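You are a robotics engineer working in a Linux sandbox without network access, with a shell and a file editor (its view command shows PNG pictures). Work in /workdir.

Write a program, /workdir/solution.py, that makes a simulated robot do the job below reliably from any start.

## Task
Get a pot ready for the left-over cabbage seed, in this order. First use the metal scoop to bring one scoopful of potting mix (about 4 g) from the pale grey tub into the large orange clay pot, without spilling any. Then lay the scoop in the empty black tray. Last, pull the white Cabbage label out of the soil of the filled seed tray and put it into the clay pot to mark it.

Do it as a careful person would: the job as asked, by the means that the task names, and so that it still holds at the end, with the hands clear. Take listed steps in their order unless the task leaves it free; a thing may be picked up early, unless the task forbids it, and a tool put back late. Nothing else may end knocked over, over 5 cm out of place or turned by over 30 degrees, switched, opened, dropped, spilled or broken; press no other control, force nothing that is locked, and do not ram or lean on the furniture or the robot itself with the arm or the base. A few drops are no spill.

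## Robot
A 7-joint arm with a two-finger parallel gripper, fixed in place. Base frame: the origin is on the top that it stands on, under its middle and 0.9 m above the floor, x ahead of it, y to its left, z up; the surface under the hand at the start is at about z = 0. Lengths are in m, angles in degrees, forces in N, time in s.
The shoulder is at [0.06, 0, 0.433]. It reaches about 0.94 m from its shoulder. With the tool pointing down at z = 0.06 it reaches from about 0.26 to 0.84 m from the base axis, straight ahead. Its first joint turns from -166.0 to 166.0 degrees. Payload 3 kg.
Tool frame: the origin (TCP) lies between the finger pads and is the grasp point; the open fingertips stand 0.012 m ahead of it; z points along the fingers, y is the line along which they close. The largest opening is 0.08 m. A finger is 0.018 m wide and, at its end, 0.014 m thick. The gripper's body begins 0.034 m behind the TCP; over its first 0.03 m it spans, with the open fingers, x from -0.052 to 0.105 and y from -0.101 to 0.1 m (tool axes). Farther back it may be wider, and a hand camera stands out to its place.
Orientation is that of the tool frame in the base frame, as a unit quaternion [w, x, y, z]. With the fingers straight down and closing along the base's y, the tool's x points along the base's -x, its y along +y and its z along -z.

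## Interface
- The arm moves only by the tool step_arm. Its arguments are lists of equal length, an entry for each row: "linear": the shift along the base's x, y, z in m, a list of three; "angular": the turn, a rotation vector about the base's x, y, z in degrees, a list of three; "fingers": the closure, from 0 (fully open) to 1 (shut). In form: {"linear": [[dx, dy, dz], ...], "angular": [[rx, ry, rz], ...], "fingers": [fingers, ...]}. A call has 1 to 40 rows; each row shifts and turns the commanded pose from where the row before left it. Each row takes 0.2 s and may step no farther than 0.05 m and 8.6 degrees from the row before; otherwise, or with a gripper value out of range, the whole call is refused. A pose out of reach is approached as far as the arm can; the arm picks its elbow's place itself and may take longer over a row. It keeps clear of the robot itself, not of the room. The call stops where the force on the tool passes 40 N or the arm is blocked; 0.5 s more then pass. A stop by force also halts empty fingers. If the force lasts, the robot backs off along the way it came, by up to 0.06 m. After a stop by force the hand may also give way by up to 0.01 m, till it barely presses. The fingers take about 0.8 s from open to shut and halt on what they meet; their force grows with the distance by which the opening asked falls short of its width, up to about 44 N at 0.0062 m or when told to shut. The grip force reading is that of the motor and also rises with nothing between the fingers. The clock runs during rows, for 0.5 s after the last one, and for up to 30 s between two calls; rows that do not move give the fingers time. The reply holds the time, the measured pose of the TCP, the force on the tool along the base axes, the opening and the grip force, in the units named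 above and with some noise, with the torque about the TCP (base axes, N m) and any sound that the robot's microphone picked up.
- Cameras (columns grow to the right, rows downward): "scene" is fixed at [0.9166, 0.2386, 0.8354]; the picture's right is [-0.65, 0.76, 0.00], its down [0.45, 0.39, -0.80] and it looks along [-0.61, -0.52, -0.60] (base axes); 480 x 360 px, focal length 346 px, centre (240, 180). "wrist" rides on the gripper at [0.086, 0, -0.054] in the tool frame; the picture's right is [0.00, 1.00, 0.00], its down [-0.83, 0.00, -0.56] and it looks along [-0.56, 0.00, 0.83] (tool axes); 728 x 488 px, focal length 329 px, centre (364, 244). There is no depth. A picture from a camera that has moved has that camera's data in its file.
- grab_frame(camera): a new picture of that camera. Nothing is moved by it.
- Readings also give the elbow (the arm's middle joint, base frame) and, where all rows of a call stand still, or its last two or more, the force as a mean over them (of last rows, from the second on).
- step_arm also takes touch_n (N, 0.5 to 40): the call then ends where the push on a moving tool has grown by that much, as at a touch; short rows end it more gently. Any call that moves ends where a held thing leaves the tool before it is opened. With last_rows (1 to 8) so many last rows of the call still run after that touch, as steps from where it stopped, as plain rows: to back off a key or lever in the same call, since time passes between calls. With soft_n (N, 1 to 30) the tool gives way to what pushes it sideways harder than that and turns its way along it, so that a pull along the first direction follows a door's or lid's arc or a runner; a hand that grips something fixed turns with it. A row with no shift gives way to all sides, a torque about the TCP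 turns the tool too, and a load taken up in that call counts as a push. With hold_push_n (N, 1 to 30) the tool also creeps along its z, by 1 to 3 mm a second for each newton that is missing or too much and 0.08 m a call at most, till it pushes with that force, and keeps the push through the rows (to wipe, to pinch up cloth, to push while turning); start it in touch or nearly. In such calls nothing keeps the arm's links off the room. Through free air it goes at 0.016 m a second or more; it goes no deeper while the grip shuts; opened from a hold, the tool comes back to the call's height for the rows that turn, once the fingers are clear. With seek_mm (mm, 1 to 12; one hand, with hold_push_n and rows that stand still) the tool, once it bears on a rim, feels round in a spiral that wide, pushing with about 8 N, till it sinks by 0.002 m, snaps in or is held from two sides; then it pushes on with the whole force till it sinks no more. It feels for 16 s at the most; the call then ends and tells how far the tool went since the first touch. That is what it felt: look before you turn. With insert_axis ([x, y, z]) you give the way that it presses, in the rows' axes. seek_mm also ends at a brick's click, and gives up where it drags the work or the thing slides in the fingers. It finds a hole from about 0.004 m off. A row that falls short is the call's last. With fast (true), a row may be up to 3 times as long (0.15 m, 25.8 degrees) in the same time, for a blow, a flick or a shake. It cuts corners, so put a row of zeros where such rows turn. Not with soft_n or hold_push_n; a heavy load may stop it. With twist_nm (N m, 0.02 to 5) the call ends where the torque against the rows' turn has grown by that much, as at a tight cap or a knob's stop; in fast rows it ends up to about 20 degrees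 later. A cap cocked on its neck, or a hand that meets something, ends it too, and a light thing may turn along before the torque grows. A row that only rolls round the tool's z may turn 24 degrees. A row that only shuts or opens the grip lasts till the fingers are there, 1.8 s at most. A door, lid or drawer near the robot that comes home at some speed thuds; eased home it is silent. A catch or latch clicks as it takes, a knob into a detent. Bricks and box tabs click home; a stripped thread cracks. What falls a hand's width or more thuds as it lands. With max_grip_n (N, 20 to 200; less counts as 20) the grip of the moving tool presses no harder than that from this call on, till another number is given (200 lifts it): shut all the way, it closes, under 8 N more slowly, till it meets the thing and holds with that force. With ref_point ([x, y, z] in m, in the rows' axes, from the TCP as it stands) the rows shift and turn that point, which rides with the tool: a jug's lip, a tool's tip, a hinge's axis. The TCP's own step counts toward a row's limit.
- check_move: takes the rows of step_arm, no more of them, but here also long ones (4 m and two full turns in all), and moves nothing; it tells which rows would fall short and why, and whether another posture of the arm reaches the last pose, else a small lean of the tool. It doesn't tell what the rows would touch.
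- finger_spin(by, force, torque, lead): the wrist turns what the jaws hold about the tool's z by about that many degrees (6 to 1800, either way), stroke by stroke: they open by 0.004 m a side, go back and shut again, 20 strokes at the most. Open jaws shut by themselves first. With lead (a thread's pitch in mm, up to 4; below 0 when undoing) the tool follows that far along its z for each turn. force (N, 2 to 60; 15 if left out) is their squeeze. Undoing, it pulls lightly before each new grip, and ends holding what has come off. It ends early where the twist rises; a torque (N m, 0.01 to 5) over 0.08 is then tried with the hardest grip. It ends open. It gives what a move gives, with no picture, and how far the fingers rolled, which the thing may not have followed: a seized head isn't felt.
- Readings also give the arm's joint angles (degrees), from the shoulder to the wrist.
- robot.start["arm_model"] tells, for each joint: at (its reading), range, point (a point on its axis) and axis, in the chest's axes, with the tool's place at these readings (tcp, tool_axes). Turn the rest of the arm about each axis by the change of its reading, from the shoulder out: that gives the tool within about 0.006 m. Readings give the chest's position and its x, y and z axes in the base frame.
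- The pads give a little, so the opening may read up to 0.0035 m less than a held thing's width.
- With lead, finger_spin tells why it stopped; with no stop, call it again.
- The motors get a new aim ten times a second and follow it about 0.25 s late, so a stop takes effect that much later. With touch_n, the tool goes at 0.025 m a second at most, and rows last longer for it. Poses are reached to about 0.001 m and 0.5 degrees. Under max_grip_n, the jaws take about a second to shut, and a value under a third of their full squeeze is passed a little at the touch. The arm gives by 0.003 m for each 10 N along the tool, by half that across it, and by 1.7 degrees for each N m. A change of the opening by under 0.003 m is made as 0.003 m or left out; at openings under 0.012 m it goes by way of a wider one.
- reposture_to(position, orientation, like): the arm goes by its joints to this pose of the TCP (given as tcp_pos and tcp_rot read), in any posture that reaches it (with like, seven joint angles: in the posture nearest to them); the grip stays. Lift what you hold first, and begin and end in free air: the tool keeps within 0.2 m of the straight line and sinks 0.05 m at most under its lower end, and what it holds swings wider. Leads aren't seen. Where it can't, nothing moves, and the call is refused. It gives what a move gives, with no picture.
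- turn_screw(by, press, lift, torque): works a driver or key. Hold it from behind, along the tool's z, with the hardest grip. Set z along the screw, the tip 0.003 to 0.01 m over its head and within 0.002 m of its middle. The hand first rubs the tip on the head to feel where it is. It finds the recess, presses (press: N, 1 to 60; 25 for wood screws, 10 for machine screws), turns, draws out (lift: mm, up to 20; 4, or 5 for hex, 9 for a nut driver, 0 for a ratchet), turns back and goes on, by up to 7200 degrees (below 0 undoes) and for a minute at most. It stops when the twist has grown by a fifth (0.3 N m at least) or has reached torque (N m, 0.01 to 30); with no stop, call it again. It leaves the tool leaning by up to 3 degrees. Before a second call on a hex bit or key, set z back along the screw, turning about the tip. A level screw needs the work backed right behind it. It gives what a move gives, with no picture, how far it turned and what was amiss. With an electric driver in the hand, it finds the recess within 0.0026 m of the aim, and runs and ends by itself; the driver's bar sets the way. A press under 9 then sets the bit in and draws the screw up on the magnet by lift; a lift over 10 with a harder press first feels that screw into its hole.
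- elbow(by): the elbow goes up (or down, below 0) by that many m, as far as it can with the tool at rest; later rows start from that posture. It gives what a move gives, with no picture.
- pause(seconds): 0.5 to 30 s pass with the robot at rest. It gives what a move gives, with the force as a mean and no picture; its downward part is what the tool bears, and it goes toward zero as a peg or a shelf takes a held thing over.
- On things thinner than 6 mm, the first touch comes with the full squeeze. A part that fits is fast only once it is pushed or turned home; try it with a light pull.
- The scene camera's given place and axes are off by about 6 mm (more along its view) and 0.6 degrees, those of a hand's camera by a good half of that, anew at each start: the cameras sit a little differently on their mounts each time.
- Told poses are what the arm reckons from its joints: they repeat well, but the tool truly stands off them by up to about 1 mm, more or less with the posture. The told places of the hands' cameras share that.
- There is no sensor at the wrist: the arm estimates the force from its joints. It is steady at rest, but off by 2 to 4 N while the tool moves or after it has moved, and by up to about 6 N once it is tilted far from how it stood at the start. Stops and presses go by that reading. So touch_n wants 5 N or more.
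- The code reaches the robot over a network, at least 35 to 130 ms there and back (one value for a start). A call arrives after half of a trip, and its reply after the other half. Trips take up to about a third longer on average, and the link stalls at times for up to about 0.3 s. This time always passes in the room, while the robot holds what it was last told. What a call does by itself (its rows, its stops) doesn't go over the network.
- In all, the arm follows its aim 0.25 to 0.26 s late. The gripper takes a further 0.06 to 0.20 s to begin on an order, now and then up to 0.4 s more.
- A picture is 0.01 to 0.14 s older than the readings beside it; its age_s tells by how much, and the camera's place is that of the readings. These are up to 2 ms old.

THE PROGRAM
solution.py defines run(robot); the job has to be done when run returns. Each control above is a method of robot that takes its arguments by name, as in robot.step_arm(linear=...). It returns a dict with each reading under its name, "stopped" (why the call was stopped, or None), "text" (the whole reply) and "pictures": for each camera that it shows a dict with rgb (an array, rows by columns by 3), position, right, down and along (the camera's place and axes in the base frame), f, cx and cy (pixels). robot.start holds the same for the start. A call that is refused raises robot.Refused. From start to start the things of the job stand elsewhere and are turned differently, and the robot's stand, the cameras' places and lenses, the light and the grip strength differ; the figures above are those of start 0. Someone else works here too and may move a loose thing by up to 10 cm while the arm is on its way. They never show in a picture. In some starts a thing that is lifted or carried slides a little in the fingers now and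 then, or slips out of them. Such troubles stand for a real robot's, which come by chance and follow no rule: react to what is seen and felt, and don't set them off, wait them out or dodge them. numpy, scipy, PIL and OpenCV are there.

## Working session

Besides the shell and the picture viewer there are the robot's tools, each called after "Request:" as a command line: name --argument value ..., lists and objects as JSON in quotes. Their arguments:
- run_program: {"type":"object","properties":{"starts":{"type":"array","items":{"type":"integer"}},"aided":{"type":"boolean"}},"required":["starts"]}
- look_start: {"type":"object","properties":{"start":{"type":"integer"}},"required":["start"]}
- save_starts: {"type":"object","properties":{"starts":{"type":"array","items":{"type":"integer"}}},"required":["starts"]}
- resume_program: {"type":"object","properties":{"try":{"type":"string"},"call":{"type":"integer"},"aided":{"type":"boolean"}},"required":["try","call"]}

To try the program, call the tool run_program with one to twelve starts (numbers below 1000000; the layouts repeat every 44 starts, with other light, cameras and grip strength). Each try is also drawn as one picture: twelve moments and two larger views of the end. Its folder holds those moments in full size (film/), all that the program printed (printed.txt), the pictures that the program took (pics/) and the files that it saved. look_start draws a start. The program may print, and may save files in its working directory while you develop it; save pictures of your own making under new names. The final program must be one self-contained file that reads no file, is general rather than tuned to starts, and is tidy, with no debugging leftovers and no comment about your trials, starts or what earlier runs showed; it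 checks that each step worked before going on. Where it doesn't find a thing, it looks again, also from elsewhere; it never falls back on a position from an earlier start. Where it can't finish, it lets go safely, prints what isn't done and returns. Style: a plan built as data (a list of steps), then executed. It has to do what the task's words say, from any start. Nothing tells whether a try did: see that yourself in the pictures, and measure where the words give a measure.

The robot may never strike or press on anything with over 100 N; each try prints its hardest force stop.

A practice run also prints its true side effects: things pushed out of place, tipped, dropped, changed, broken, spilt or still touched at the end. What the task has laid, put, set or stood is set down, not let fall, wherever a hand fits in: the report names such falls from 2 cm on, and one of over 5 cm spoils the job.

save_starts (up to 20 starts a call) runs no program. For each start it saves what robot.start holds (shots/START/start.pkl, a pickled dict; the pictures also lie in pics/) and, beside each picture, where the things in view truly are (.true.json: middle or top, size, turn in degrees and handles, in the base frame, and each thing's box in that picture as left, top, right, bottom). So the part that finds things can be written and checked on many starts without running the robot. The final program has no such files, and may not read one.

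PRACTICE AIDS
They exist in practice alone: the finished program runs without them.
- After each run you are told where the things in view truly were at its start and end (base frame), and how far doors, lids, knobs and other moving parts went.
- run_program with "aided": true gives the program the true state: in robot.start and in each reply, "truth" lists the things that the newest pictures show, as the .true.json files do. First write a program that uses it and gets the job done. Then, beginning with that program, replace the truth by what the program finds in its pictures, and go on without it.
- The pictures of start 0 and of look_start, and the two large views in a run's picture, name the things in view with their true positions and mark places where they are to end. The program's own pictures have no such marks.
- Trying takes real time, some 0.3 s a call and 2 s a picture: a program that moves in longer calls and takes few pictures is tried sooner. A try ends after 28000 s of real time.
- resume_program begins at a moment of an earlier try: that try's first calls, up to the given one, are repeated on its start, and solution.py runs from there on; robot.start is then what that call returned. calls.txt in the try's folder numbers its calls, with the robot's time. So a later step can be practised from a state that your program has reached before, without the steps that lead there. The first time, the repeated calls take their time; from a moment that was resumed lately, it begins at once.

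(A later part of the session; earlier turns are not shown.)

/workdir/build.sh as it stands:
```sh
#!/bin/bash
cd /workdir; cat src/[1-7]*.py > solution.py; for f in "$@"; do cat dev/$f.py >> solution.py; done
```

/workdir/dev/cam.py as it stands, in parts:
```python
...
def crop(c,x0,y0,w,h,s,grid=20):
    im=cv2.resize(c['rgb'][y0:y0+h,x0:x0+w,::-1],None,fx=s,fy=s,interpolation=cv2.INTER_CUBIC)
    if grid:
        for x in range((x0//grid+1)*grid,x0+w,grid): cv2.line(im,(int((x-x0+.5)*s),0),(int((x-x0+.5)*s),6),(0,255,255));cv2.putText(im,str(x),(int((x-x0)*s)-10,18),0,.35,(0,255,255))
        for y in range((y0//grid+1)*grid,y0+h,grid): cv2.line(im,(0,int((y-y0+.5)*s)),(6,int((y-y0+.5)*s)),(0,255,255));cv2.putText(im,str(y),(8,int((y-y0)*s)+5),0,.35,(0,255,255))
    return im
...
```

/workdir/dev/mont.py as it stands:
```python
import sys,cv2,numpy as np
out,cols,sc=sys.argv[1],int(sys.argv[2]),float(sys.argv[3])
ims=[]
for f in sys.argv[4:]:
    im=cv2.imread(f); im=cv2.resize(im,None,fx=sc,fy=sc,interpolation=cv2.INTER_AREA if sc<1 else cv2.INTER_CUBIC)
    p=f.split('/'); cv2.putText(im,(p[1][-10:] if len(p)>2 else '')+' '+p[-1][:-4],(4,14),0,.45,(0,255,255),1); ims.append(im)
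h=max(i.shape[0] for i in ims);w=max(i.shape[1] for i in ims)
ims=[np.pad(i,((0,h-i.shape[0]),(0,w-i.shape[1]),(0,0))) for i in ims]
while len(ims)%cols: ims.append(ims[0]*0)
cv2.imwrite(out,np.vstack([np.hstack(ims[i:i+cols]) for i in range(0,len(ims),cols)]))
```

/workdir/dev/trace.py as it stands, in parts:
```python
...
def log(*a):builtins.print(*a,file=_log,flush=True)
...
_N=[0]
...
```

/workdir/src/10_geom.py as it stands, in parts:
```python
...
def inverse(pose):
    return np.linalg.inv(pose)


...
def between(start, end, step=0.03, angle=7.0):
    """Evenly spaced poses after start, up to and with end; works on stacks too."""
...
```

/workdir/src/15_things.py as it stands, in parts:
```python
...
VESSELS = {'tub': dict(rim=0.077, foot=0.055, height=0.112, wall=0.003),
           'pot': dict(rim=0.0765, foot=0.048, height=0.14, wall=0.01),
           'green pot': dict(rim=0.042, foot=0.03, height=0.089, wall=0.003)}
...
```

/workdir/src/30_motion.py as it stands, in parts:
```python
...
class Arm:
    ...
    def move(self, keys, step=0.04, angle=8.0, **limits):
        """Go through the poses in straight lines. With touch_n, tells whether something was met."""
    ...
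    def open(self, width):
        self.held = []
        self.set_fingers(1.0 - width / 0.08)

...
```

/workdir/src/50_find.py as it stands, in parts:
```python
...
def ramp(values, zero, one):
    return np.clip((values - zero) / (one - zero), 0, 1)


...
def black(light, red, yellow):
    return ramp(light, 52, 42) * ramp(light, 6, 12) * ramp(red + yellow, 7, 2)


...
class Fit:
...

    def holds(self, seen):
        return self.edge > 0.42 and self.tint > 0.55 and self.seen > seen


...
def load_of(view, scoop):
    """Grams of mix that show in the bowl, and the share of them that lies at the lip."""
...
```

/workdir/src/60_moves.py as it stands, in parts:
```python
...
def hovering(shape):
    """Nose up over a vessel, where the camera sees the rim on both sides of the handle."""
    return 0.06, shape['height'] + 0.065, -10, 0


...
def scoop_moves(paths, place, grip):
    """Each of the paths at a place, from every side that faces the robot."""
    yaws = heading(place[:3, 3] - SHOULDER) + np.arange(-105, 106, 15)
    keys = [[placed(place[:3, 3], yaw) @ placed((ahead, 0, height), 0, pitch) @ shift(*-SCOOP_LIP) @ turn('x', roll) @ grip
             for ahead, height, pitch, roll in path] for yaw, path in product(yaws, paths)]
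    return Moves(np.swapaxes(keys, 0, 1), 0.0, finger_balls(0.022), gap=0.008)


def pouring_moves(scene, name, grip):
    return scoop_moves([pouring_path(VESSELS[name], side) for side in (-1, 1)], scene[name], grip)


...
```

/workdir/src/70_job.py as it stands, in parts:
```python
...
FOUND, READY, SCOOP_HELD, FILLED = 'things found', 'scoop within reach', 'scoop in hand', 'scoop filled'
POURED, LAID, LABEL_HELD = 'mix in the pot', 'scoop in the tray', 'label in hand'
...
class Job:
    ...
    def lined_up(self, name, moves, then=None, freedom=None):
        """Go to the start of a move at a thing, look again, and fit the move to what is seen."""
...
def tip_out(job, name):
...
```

```bash
cd /workdir && grep -n 'fitted tray' -B3 runs/019_start27/log.txt | grep PIC | head -3; tail -12 runs/019_start27/log.txt | cut -c1-220; grep -n 'PIC\|load' runs/019_start27/log.txt | tr '\n' ' ' | cut -c1-3000
```

```text
365-PIC 65
386-PIC 69
406-PIC 73
 found tray [0.1202 -0.5131 0.0000 y89.8 p-0.0 r0.0] e0.80 t0.83 s0.39
   t 420.6 [-0.0622, -0.3802, 0.45] [-140.3, 12.9, 16.9, 110.2, 29.9, 121.8, 40.8] F [-0.7, 1.9, -0.7] w 0.0218  
   t 421.7 [-0.0619, -0.3805, 0.4497] [-140.3, 13.0, 17.0, 110.1, 29.9, 121.8, 40.8] F [-0.6, 1.9, -0.7] w 0.0218  
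PIC 83
 hand [-0.0161 -0.3592 0.4557 y24.0 p-9.3 r0.9] e0.92 t0.98 s0.75 grip [-0.0493 -0.0001  0.0024] dip 27.2
 found tray [0.0907 -0.4499 0.0000 y90.0 p-0.0 r0.0] e1.04 t0.79 s0.63
!! lay_scoop: the tray was not where it had been
   t 427.8 [0.2882, -0.0331, 0.1368] [-95.0, 27.3, 48.8, 166.1, 47.0, 37.4, 12.4] F [-2.8, -0.1, 1.3] w 0.0218  
   t 433.4 [0.288, -0.0329, 0.0185] [-83.4, 55.4, 30.9, 152.8, 40.5, 22.5, 5.8] F [-2.4, 0.9, 4.0] w 0.0218 stopped in row 26: the force on the tool passed its limit at 40 N (the readings are from after the stop); the co
   t 434.4 [0.2879, -0.0333, 0.0186] [-83.4, 55.3, 30.9, 152.8, 40.5, 22.5, 5.8] F [-2.5, 0.3, 4.5] w 0.0418  
   t 436.1 [0.2881, -0.0332, 0.1387] [-95.4, 26.7, 49.2, 166.2, 47.1, 38.0, 12.6] F [-2.4, 1.5, 1.8] w 0.0418  
!! Not done: scoop in the tray, label in hand, label in the pot, hand clear
1:PIC 1 4:PIC 2 7:PIC 3 11:PIC 4 14:PIC 5 17:PIC 6 26:PIC 7 31:PIC 8 39:PIC 9 43:PIC 10 52:PIC 11 54: load 1.63 g lip 0.83 pitch -28.2 57:PIC 12 59: load 1.58 g lip 0.83 pitch -29.9 62:PIC 13 64: load 1.55 g lip 0.82 pitch -31.7 67:PIC 14 69: load 1.57 g lip 0.83 pitch -33.8 72:PIC 15 74: load 1.57 g lip 0.83 pitch -35.8 77:PIC 16 79: load 1.69 g lip 0.63 pitch -37.1 82:PIC 17 84: load 1.70 g lip 0.63 pitch -39.3 87:PIC 18 89: load 1.71 g lip 0.63 pitch -41.6 94:PIC 19 103:PIC 20 107:PIC 21 116:PIC 22 118: load 2.94 g lip 0.65 pitch -28.1 121:PIC 23 123: load 2.94 g lip 0.65 pitch -30.2 126:PIC 24 128: load 2.94 g lip 0.65 pitch -32.2 131:PIC 25 133: load 2.90 g lip 0.66 pitch -34.0 136:PIC 26 138: load 2.93 g lip 0.66 pitch -35.9 141:PIC 27 143: load 3.60 g lip 0.00 pitch -37.5 146:PIC 28 148: load 4.82 g lip 0.00 pitch -39.5 151:PIC 29 153: load 4.60 g lip 0.00 pitch -40.6 158:PIC 30 167:PIC 31 171:PIC 32 180:PIC 33 182: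 load 1.58 g lip 0.90 pitch -28.7 185:PIC 34 187: load 1.52 g lip 0.91 pitch -30.2 190:PIC 35 192: load 1.53 g lip 0.91 pitch -32.0 195:PIC 36 197: load 1.52 g lip 0.90 pitch -33.7 200:PIC 37 202: load 1.57 g lip 0.90 pitch -35.9 205:PIC 38 207: load 1.52 g lip 0.84 pitch -37.8 210:PIC 39 212: load 1.56 g lip 0.84 pitch -40.1 215:PIC 40 217: load 1.56 g lip 0.84 pitch -41.8 222:PIC 41 231:PIC 42 235:PIC 43 244:PIC 44 246: load 1.36 g lip 0.92 pitch -28.1 249:PIC 45 251: load 1.39 g lip 0.92 pitch -30.0 254:PIC 46 256: load 1.38 g lip 0.92 pitch -31.8 259:PIC 47 261: load 1.44 g lip 0.92 pitch -33.6 264:PIC 48 266: load 1.43 g lip 0.92 pitch -35.7 269:PIC 49 271: load 1.52 g lip 0.93 pitch -38.1 274:PIC 50 276: load 2.06 g lip 0.00 pitch -38.6 279:PIC 51 281: load 2.08 g lip 0.00 pitch -40.6 286:PIC 52 295:PIC 53 299:PIC 54 308:PIC 55 310: load 3.01 g lip 0.77 pitch -28.1 313:PIC 56 315: load 2.98 g lip 0.78 pitch -29.8 318:PIC 57 320: load 2.97 g lip 0.78 pitch -31.9 323:PIC 58 325: load 2.99 g lip 0.78 pitch -33.7 328:PIC 59 330: load 2.99 g lip 0.77 pitch -35.4 333:PIC 60 335: load 2.99 g lip 0.77 pitch -37.5 338:PIC 61 340: load 4.71 g lip 0.13 pitch -39.0 343:PIC 62 345: load 4.59 g lip 0.13 pitch -40.2 351:PIC 63 361:PIC 64 365:PIC 65 370:PIC 66 376:PIC 67 382:PIC 68 386:PIC 69 391:PIC 70 396:PIC 71 402:PIC 72 406:PIC 73 411:PIC 74 416:PIC 75 422:PIC 76 426:PIC 77 431:PIC 78 436:PIC 79 442:PIC 80 446:PIC 81 451:PIC 82 456:PIC 83 
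```

```bash
cd /workdir && ls runs/019_start27/pics | head -4; P=runs/019_start27/pics; python dev/mont.py /tmp/m.png 2 1 $P/065_wrist.png $P/066_wrist.png $P/063_wrist.png $P/064_wrist.png; grep 'stopped in row' runs/019_start27/log.txt | cut -c100-600; tail -8 runs/019_start27/calls.txt | cut -c1-300
```

```text
000_scene.json
000_scene.png
000_wrist.json
000_wrist.png
w 0.0218 stopped in row 26: the force on the tool passed its limit at 40 N (the readings are from after the stop); the commanded pose is now the measured one 
342 421.7 s pause
343 421.8 s grab_frame
344 422.4 s check_move
345 427.8 s step_arm
346 427.8 s check_move
347 433.4 s step_arm
348 434.4 s step_arm
349 436.1 s step_arm[ WARN:0@0.018] global loadsave.cpp:275 findDecoder imread_('runs/019_start27/pics/066_wrist.png'): can't open/read file: check file path/integrity
Traceback (most recent call last):
  File "/workdir/dev/mont.py", line 5, in <module>
    im=cv2.imread(f); im=cv2.resize(im,None,fx=sc,fy=sc,interpolation=cv2.INTER_AREA if sc<1 else cv2.INTER_CUBIC)
                         ~~~~~~~~~~^^^^^^^^^^^^^^^^^^^^^^^^^^^^^^^^^^^^^^^^^^^^^^^^^^^^^^^^^^^^^^^^^^^^^^^^^^^^^^^
cv2.error: OpenCV(4.12.0) /io/opencv/modules/imgproc/src/resize.cpp:4208: error: (-215:Assertion failed) !ssize.empty() in function 'resize'
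```

View /tmp/m.png

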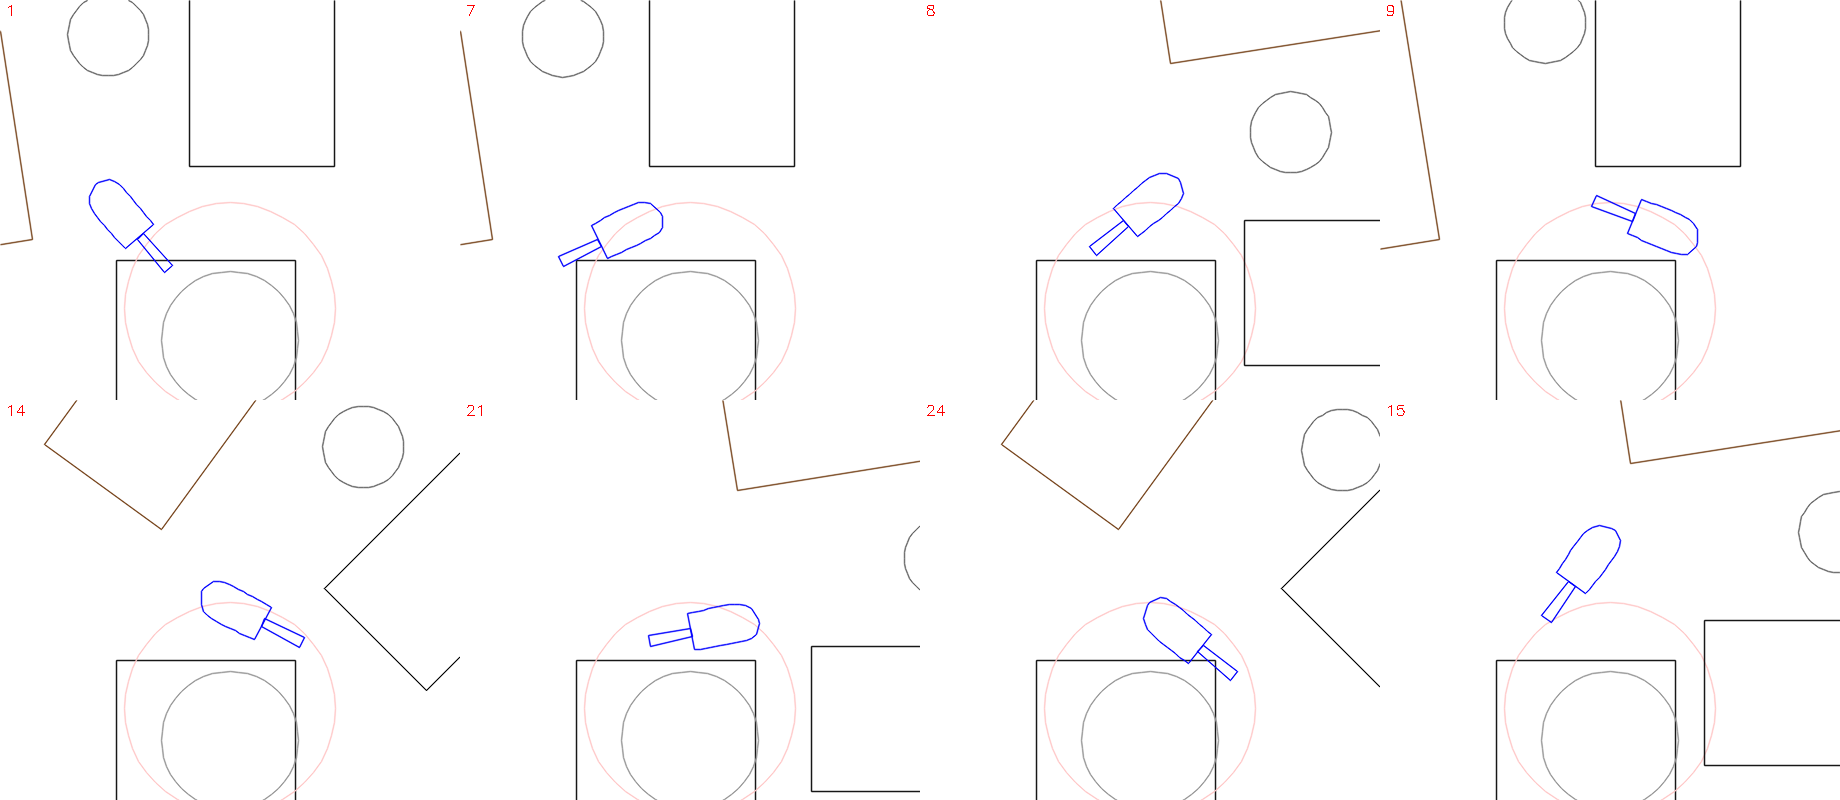

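```bash
cd /workdir && ls runs/019_start27/pics | grep png | tr '\n' ' '; ls runs/019_start8/pics | grep png | tr '\n' ' '; cat dev/cam.py | head -30
```

```text
000_scene.png 000_wrist.png 001_wrist.png 003_wrist.png 009_wrist.png 015_wrist.png 021_wrist.png 027_wrist.png 034_wrist.png 040_wrist.png 047_wrist.png 054_wrist.png 062_wrist.png 065_wrist.png 069_wrist.png 072_wrist.png 075_wrist.png 079_wrist.png 082_wrist.png 085_wrist.png 091_wrist.png 100_wrist.png 105_wrist.png 113_wrist.png 116_wrist.png 119_wrist.png 123_wrist.png 126_wrist.png 129_wrist.png 132_wrist.png 136_wrist.png 141_wrist.png 150_wrist.png 155_wrist.png 162_wrist.png 165_wrist.png 169_wrist.png 172_wrist.png 175_wrist.png 178_wrist.png 181_wrist.png 184_wrist.png 190_wrist.png 199_wrist.png 204_wrist.png 211_wrist.png 214_wrist.png 217_wrist.png 220_wrist.png 224_wrist.png 227_wrist.png 230_wrist.png 233_wrist.png 238_wrist.png 246_wrist.png 252_wrist.png 259_wrist.png 262_wrist.png 265_wrist.png 268_wrist.png 271_wrist.png 274_wrist.png 277_wrist.png 280_wrist.png 286_wrist.png 294_wrist.png 299_wrist.png 304_wrist.png 311_wrist.png 313_wrist.png 318_wrist.png 323_wrist.png 328_wrist.png 330_wrist.png 336_wrist.png 341_wrist.png 346_wrist.png 348_wrist.png 353_wrist.png 358_wrist.png 364_wrist.png 366_wrist.png 371_wrist.png 376_wrist.png 381_wrist.png 000_scene.png 000_wrist.png 001_wrist.png 003_wrist.png 009_wrist.png 014_wrist.png 020_wrist.png 026_wrist.png 033_wrist.png 039_wrist.png 051_wrist.png 057_wrist.png 064_wrist.png 070_wrist.png 078_wrist.png 081_wrist.png 085_wrist.png 088_wrist.png 091_wrist.png 095_wrist.png 098_wrist.png 102_wrist.png 108_wrist.png 117_wrist.png 123_wrist.png 130_wrist.png 135_wrist.png 141_wrist.png 146_wrist.png 152_wrist.png 157_wrist.png 163_wrist.png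 174_wrist.png 182_wrist.png import json,cv2,numpy as np
def load(f):
    c={k:np.array(v) if isinstance(v,list) else v for k,v in json.load(open(f[:-4]+'.json')).items()}; c['rgb']=cv2.imread(f)[...,::-1].copy(); return c
def proj(c,P):
    d=np.asarray(P,float)-c['position']; z=d@c['along']; return np.stack([c['cx']+c['f']*(d@c['right'])/z,c['cy']+c['f']*(d@c['down'])/z],-1)
def ray(c,u,v): return c['along']+c['right']*(u-c['cx'])/c['f']+c['down']*(v-c['cy'])/c['f']
def hit(c,u,v,z): r=ray(c,u,v); return c['position']+r*(z-c['position'][2])/r[2]
def tri(obs):
    A=np.zeros((3,3));b=np.zeros(3)
    for c,u,v in obs:
        r=ray(c,u,v);r/=np.linalg.norm(r);M=np.eye(3)-np.outer(r,r);A+=M;b+=M@c['position']
    p=np.linalg.solve(A,b); return p,[np.round(proj(c,p)-[u,v],1) for c,u,v in obs]
def crop(c,x0,y0,w,h,s,grid=20):
    im=cv2.resize(c['rgb'][y0:y0+h,x0:x0+w,::-1],None,fx=s,fy=s,interpolation=cv2.INTER_CUBIC)
    if grid:
        for x in range((x0//grid+1)*grid,x0+w,grid): cv2.line(im,(int((x-x0+.5)*s),0),(int((x-x0+.5)*s),6),(0,255,255));cv2.putText(im,str(x),(int((x-x0)*s)-10,18),0,.35,(0,255,255))
        for y in range((y0//grid+1)*grid,y0+h,grid): cv2.line(im,(0,int((y-y0+.5)*s)),(6,int((y-y0+.5)*s)),(0,255,255));cv2.putText(im,str(y),(8,int((y-y0)*s)+5),0,.35,(0,255,255))
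    return im
def ortho(c,z,x0,x1,y0,y1,res):
    X,Y=np.meshgrid(np.arange(x0,x1,res),np.arange(y1,y0,-res));P=np.stack([X,Y,X*0+z],-1)
    uv=proj(c,P)-.5;uv[((P-c['position'])@c['along'])<.02]=-99
    return cv2.remap(c['rgb'][...,::-1].copy(),uv[...,0].astype('f4'),uv[...,1].astype('f4'),cv2.INTER_LINEAR)
```

```bash
cd /workdir && cat > dev/pic.py <<'E'
"""pic.py run cols scale crop(x0,y0,x1,y1 or -) n... : montage of a run's wrist pictures by PIC number"""
import sys,glob,cv2,numpy as np
run,cols,sc,cr=sys.argv[1],int(sys.argv[2]),float(sys.argv[3]),sys.argv[4]
ims=[]
for a in sys.argv[5:]:
    if '_' in a: run=a;continue
    F=sorted(glob.glob('/workdir/runs/%s/pics/*_wrist.png'%run));im=cv2.imread(F[int(a)])
    if cr!='-':x0,y0,x1,y1=map(int,cr.split(','));im=im[y0:y1,x0:x1]
    im=cv2.resize(im,None,fx=sc,fy=sc,interpolation=cv2.INTER_AREA if sc<1 else cv2.INTER_CUBIC)
    cv2.putText(im,run.replace('start','')+' '+a,(4,14),0,.45,(0,255,255),1);ims.append(im)
while len(ims)%cols: ims.append(ims[0]*0)
cv2.imwrite('/tmp/m.png',np.vstack([np.hstack(ims[i:i+cols]) for i in range(0,len(ims),cols)]))
E
python dev/pic.py 019_start27 2 1 - 65 66 63 64
```

```text
(no output)
```

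View /tmp/m.png

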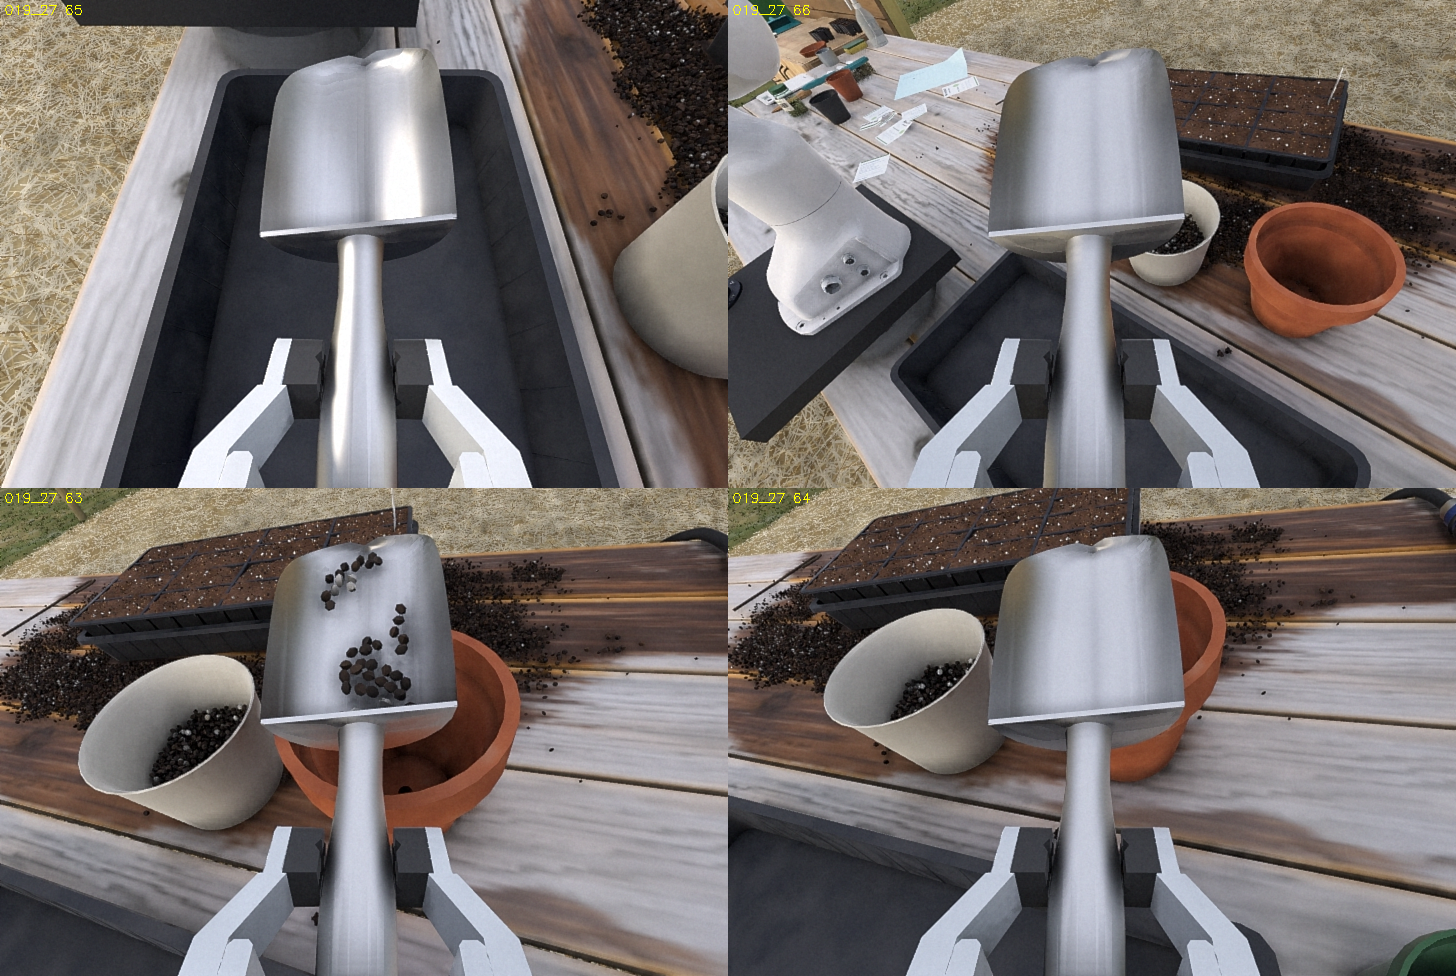

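```bash
cd /workdir && python dev/pic.py 019_start27 5 1.9 260,35,460,245 17 18 26 27 28 29 40 49 50 51 60 61 62 019_start8 20 21
```

```text
(no output)
```

View /tmp/m.png

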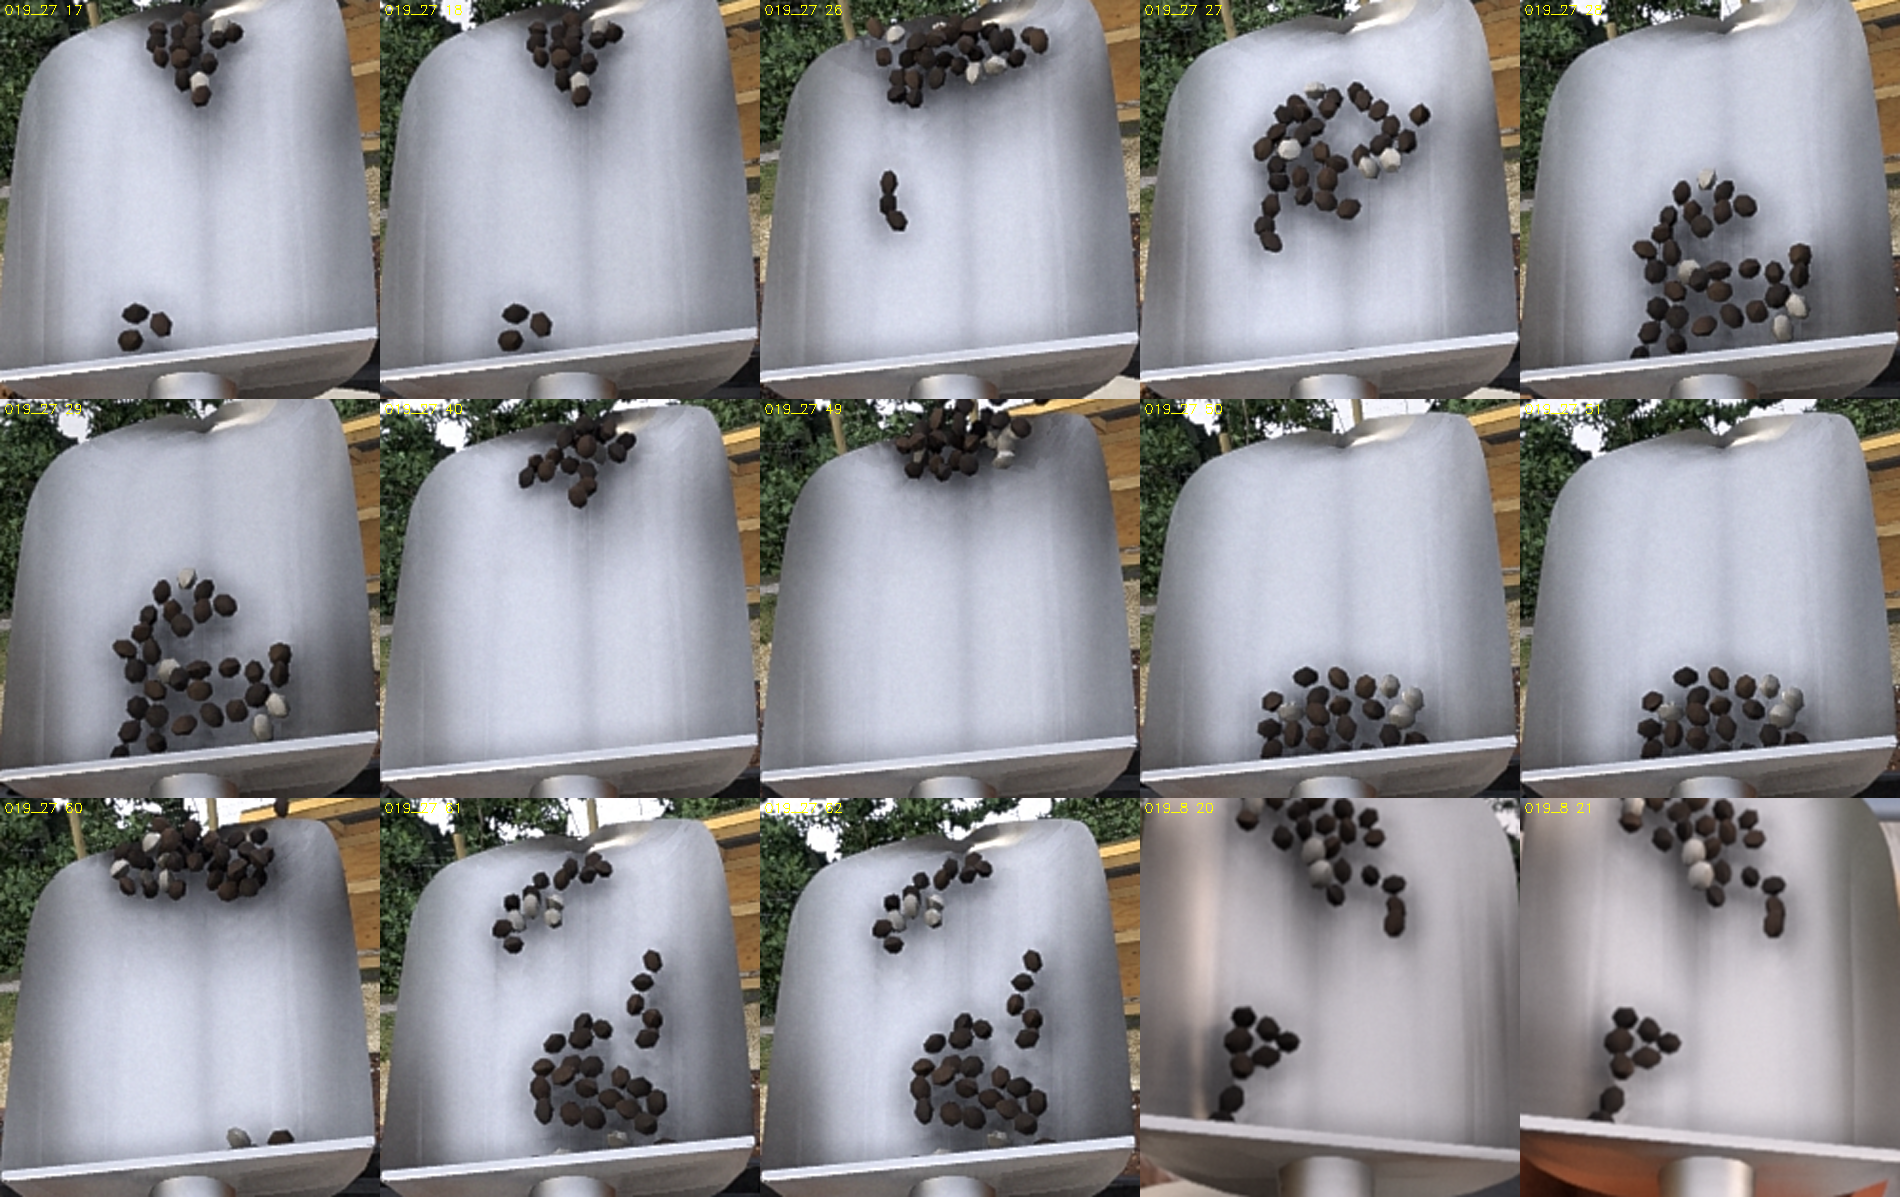

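```bash
cd /workdir && python - <<'E'
import re
p='src/50_find.py';s=open(p).read()
s=s.replace("""    def holds(self, seen):
        return self.edge > 0.42 and self.tint > 0.55 and self.seen > seen
""","""    def holds(self, seen):
        return self.edge > 0.38 and self.edge + self.tint > 1.15 and self.seen > seen
""")
s=s.replace("ramp(light, 52, 42) * ramp(light, 6, 12) * ramp(red + yellow, 7, 2)","ramp(light, 52, 42) * ramp(light, -10, 12) * ramp(red + yellow, 7, 2)")
open(p,'w').write(s)
E
cat > dev/exp3.py <<'E'


def digging_path(height, P=42):
    return [hovering(VESSELS['tub']), (0, 0.17, 55, 0), (0, 0.06, 62, 0),
            (0.003, height, 60, 0), (0.035, height, P + 6, 0), (0.035, 0.08, P, 0),
            (0.025, 0.14, 25, 0), (0.02, 0.18, -5, 0), (0.02, 0.21, -15, 0), (0.02, 0.28, -30, 0), (0.02, 0.28, -48, 0)]


def fill_scoop(job):
    for h, P in [(.024, 42), (.020, 48), (.020, 53), (.024, 42), (.020, 48), (.020, 53), (.024, 48), (.024, 42), (.024, 48)]:
        job.view()
        moves = scoop_moves([digging_path(h, P)], job.scene['tub'], job.grip)
        keys = job.lined_up('tub', moves, then=pouring_moves(job.scene, 'pot', job.grip))
        job.arm.move(keys[1:3], 0.03)
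        job.arm.move(keys[3:6], 0.006, 2)
        job.arm.move(keys[6:10], 0.015, 4)
        job.facts.add(FILLED)
        log('DIG', h, P)
        for pose in between(keys[9], keys[10], 1, 1.51)[3:]:
            job.arm.move([pose, pose, keys[9]], 0.03, 8)
            view = job.view()
            grams, at_lip = load_of(view, view.tool @ inverse(job.grip))
            pickle.dump((view.tool @ inverse(job.grip), job.white, job.mount), open('pose%03d.pkl' % _N[0], 'wb'))
            if at_lip < 0.05:
                break
        job.arm.move(keys[8:9], 0.02, 4)
        tip_out(job, 'tub')
    job.facts.add(POURED)


PLAN = [replace(s, action=fill_scoop) if s.result == FILLED else s for s in PLAN]
E
./build.sh trace exp3
```

```text
(no output)
```

Request:
run_program --starts '[27,3,5,10]'

```text
start 27: the program ran to its end; ended at 665 s after 449 calls; force stops 0; side effects: none; picture: runs/020_start27/film.png
truly, at the start (base frame, m): potting scoop middle [0.308, 0.034, 0.021], turned -103.0 degrees; potting mix tub middle [0.37, -0.4, 0.056], turned -90.0 degrees; clay plant pot middle [0.381, -0.599, 0.07], turned 25.0 degrees; spare flat middle [0.09, -0.45, 0.029], turned -90.0 degrees; cabbage label middle [0.785, -0.512, 0.09], turned -81.0 degrees
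truly, at the end (base frame, m): potting scoop middle [0.096, -0.369, 0.025], turned -90.0 degrees; potting mix tub middle [0.363, -0.439, 0.056], turned -92.0 degrees; clay plant pot middle [0.381, -0.599, 0.07], turned 25.0 degrees; spare flat middle [0.09, -0.451, 0.029], turned -90.0 degrees; cabbage label middle [0.378, -0.596, 0.029], turned 83.0 degrees; green plant pot middle [0.2, -0.8, 0.044], turned -90.0 degrees
fill_scoop: the tub was not where it had been
Done.

start 3: the program ran to its end; ended at 331 s after 271 calls; force stops 0; side effects: none; picture: runs/020_start3/film.png
truly, at the start (base frame, m): potting scoop middle [0.289, 0.227, 0.021], turned 14.0 degrees; potting mix tub middle [0.593, 0.194, 0.056], turned 90.0 degrees; clay plant pot middle [0.813, 0.267, 0.07], turned 2.0 degrees; spare flat middle [0.6, -0.06, 0.029], turned 0.0 degrees
truly, at the end (base frame, m): potting scoop middle [0.514, -0.059, 0.025], turned -15.0 degrees; potting mix tub middle [0.581, 0.224, 0.056], turned 91.0 degrees; clay plant pot middle [0.813, 0.267, 0.07], turned 2.0 degrees; spare flat middle [0.604, -0.059, 0.029], turned 0.0 degrees; cabbage label middle [0.812, 0.268, 0.036], turned 105.0 degrees; green plant pot middle [0.95, 0.05, 0.044], turned 0.0 degrees
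truly, parts that move: wand valve turns from 0 (shut) to 90 (open) degrees: -0 at the start, -0 to -0 on the way, -0 at the end
fill_scoop: the tub was not where it had been
pull_label: the label is not to be seen
pull_label: it slipped out of the fingers
put_label_in_pot: the pot was not where it had been
Done.

start 5: the program ran to its end; ended at 291 s after 188 calls; force stops 0; side effects: none; picture: runs/020_start5/film.png
truly, at the start (base frame, m): potting scoop middle [0.329, 0.274, 0.021], turned 170.0 degrees; potting mix tub middle [0.546, 0.182, 0.056], turned -7.0 degrees; clay plant pot middle [0.856, 0.268, 0.07], turned 53.0 degrees; spare flat middle [0.6, -0.06, 0.029], turned 0.0 degrees; cabbage label middle [0.662, 0.635, 0.09], turned 9.0 degrees
truly, at the end (base frame, m): potting scoop middle [0.434, 0.282, 0.022], turned -161.0 degrees; potting mix tub middle [0.574, 0.177, 0.056], turned -7.0 degrees; clay plant pot middle [0.856, 0.268, 0.07], turned 53.0 degrees; spare flat middle [0.6, -0.06, 0.029], turned 0.0 degrees; cabbage cell insert middle [0.435, 0.552, 0.043], turned 9.0 degrees; cabbage seed tray middle [0.435, 0.552, 0.029], turned 9.0 degrees
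truly, parts that move: wand valve turns from 0 (shut) to 90 (open) degrees: -0 at the start, -0 to -0 on the way, -0 at the end
bring_scoop_into_reach: the fingers missed the scoop
fill_scoop: the tub was not where it had been
lay_scoop: it is out of reach
lay_scoop: it is out of reach
lay_scoop: it is out of reach
lay_scoop: it is out of reach
lay_scoop: it is out of reach
Not done: scoop in the tray, label in hand, label in the pot, hand clear

start 10: the program ran to its end; ended at 272 s after 210 calls; force stops 0; side effects: none; picture: runs/020_start10/film.png
truly, at the start (base frame, m): potting scoop middle [0.286, -0.025, 0.021], turned 18.0 degrees; potting mix tub middle [0.485, -0.263, 0.056], turned -57.0 degrees; clay plant pot middle [0.745, -0.457, 0.07], turned 109.0 degrees; spare flat middle [0.311, -0.467, 0.029], turned -45.0 degrees; cabbage label middle [0.847, -0.019, 0.09], turned -36.0 degrees
truly, at the end (base frame, m): potting scoop middle [0.229, -0.429, 0.025], turned -29.0 degrees; potting mix tub middle [0.495, -0.224, 0.056], turned -56.0 degrees; clay plant pot middle [0.745, -0.457, 0.07], turned 109.0 degrees; spare flat middle [0.311, -0.467, 0.029], turned -45.0 degrees; cabbage label middle [0.761, -0.476, 0.043], turned -48.0 degrees; green plant pot middle [0.636, -0.636, 0.044], turned -45.0 degrees; watering wand middle [0.885, -0.655, 0.058], turned -45.0 degrees; wand valve middle [1.063, -0.431, 0.054], turned to -0.0 degrees (shut 0.0, open 90.0)
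truly, parts that move: wand valve turns from 0 (shut) to 90 (open) degrees: -0 at the start, -0 to -0 on the way, -0 at the end
fill_scoop: the way to the tub has changed
put_label_in_pot: the pot was not where it had been
Done.
```

```bash
cd /workdir && for s in 27 3 10; do echo == $s; grep 'DIG\|fitted tub\|found tub\|^!!\|load' runs/020_start$s/log.txt | cut -c1-90 | awk '/load/{printf "%s/%s ",$2,$5;next}{print}' ; done
```

```text
== 27
 found tub [0.3700 -0.3983 0.0000 y0.0 p-0.0 r0.0] e0.58 t0.96 s2.00
 fitted tub [0.3692 -0.4005 0.0000 y0.0 p-0.0 r0.0] e0.64 t0.91 s0.47 moved 2.3
DIG 0.024 42
6.01/0.23 6.03/0.23 6.03/0.23 5.88/0.14 4.83/0.11 5.48/0.04  fitted tub [0.3701 -0.4009 0.0000 y0.0 p-0.0 r0.0] e0.66 t0.93 s0.48 moved 1.0
 fitted tub [0.3688 -0.4005 0.0000 y0.0 p-0.0 r0.0] e0.55 t0.95 s0.47 moved 1.4
DIG 0.02 48
6.76/0.15 6.72/0.15 6.68/0.15 8.28/0.05  fitted tub [0.3692 -0.4009 0.0000 y0.0 p-0.0 r0.0] e0.62 t0.96 s0.49 moved 0.6
 fitted tub [0.3687 -0.4004 0.0000 y0.0 p-0.0 r0.0] e0.63 t0.96 s0.44 moved 0.7
DIG 0.02 53
5.79/0.42 5.77/0.42 5.74/0.42 10.45/0.02  fitted tub [0.3690 -0.4007 0.0000 y0.0 p-0.0 r0.0] e0.64 t0.96 s0.46 moved 0.4
 fitted tub [0.3696 -0.4009 0.0000 y0.0 p-0.0 r0.0] e0.63 t0.93 s0.44 moved 0.7
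DIG 0.024 42
3.03/0.45 3.05/0.45 3.03/0.45 3.10/0.33 3.16/0.21 3.59/0.01  fitted tub [0.3692 -0.4009 0.0000 y0.0 p-0.0 r0.0] e0.67 t0.95 s0.45 moved 0.4
 fitted tub [0.3697 -0.4008 0.0000 y0.0 p-0.0 r0.0] e0.62 t0.96 s0.47 moved 0.5
DIG 0.02 48
7.45/0.24 7.44/0.24 7.47/0.24 7.61/0.18 8.36/0.05 10.05/0.00  fitted tub [0.3689 -0.4007 0.0000 y0.0 p-0.0 r0.0] e0.63 t0.95 s0.50 moved 0.8
 fitted tub [0.3691 -0.4006 0.0000 y0.0 p-0.0 r0.0] e0.62 t0.94 s0.48 moved 0.2
DIG 0.02 53
9.69/0.13 9.69/0.13 9.72/0.13 11.51/0.05  fitted tub [0.3689 -0.4008 0.0000 y0.0 p-0.0 r0.0] e0.60 t0.95 s0.49 moved 0.2
 fitted tub [0.3690 -0.4007 0.0000 y0.0 p-0.0 r0.0] e0.58 t0.95 s0.49 moved 0.2
DIG 0.024 48
3.50/0.24 3.50/0.24 3.49/0.24 3.42/0.24 3.41/0.25 3.28/0.26 3.15/0.27 3.15/0.27 2.94/0.29  fitted tub [0.3694 -0.4008 0.0000 y0.0 p-0.0 r0.0] e0.62 t0.96 s0.48 moved 0.5
 fitted tub [0.3695 -0.3977 0.0000 y0.0 p-0.0 r0.0] e0.53 t0.95 s0.46 moved 3.1
DIG 0.024 42
3.83/0.37 3.81/0.36 4.09/0.26 3.77/0.19 3.79/0.08 3.60/0.01  fitted tub [0.3690 -0.4172 0.0000 y0.0 p-0.0 r0.0] e0.52 t0.96 s0.51 moved 19.5
 fitted tub [0.3663 -0.4159 0.0000 y0.0 p-0.0 r0.0] e0.58 t0.93 s0.46 moved 3.0
DIG 0.024 48
3.27/0.63 3.28/0.63 3.48/0.57 3.62/0.47 3.69/0.34 4.06/0.11 4.89/0.00  fitted tub [0.3695 -0.4164 0.0000 y0.0 p-0.0 r0.0] e0.04 t0.52 s0.47 moved 3.3
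 found tub [0.4550 -0.5609 0.0000 y0.0 p-0.0 r0.0] e0.07 t0.80 s0.49
 found tub [0.3655 -0.4358 0.0000 y0.0 p-0.0 r0.0] e0.68 t0.94 s0.69
!! fill_scoop: the tub was not where it had been
!! Done.
== 3
 found tub [0.5932 0.1940 0.0000 y0.0 p-0.0 r0.0] e0.56 t0.98 s2.00
 fitted tub [0.5939 0.1923 0.0000 y0.0 p-0.0 r0.0] e0.70 t0.95 s0.46 moved 1.8
DIG 0.024 42
3.38/0.48 3.36/0.48 3.42/0.47 3.59/0.40 3.33/0.32 3.66/0.11 3.13/0.00  fitted tub [0.5899 0.2016 0.0000 y0.0 p-0.0 r0.0] e0.67 t0.95 s0.43 moved 10.2
 fitted tub [0.5901 0.2023 0.0000 y0.0 p-0.0 r0.0] e0.72 t0.94 s0.46 moved 0.7
DIG 0.02 48
3.67/0.32 3.79/0.28 3.72/0.29 3.62/0.22 3.68/0.17 3.76/0.03  fitted tub [0.5797 0.2130 0.0000 y0.0 p-0.0 r0.0] e0.13 t0.96 s0.42 moved 14.9
 found tub [0.5819 0.2226 0.0000 y0.0 p-0.0 r0.0] e0.67 t0.96 s0.50
 found tub [0.5799 0.2214 0.0000 y0.0 p-0.0 r0.0] e0.51 t0.97 s1.14
!! fill_scoop: the tub was not where it had been
!! pull_label: the label is not to be seen
!! pull_label: it slipped out of the fingers
!! put_label_in_pot: the pot was not where it had been
!! Done.
== 10
 found tub [0.4826 -0.2606 0.0000 y0.0 p-0.0 r0.0] e0.60 t0.96 s2.00
 fitted tub [0.4858 -0.2633 0.0000 y0.0 p-0.0 r0.0] e0.62 t0.95 s0.44 moved 4.2
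DIG 0.024 42
3.47/0.30 3.49/0.30 3.52/0.30 3.62/0.25 3.36/0.14 3.55/0.00  fitted tub [0.4903 -0.2461 0.0000 y0.0 p-0.0 r0.0] e0.65 t0.84 s0.35 moved 17.9
 fitted tub [0.4902 -0.2459 0.0000 y0.0 p-0.0 r0.0] e0.59 t0.91 s0.42 moved 0.2
DIG 0.02 48
3.61/0.53 3.62/0.52 3.63/0.52 3.89/0.35 6.14/0.00  fitted tub [0.4947 -0.2258 0.0000 y0.0 p-0.0 r0.0] e0.50 t0.91 s0.31 moved 20.6
!! fill_scoop: the way to the tub has changed
!! put_label_in_pot: the pot was not where it had been
!! Done.
```

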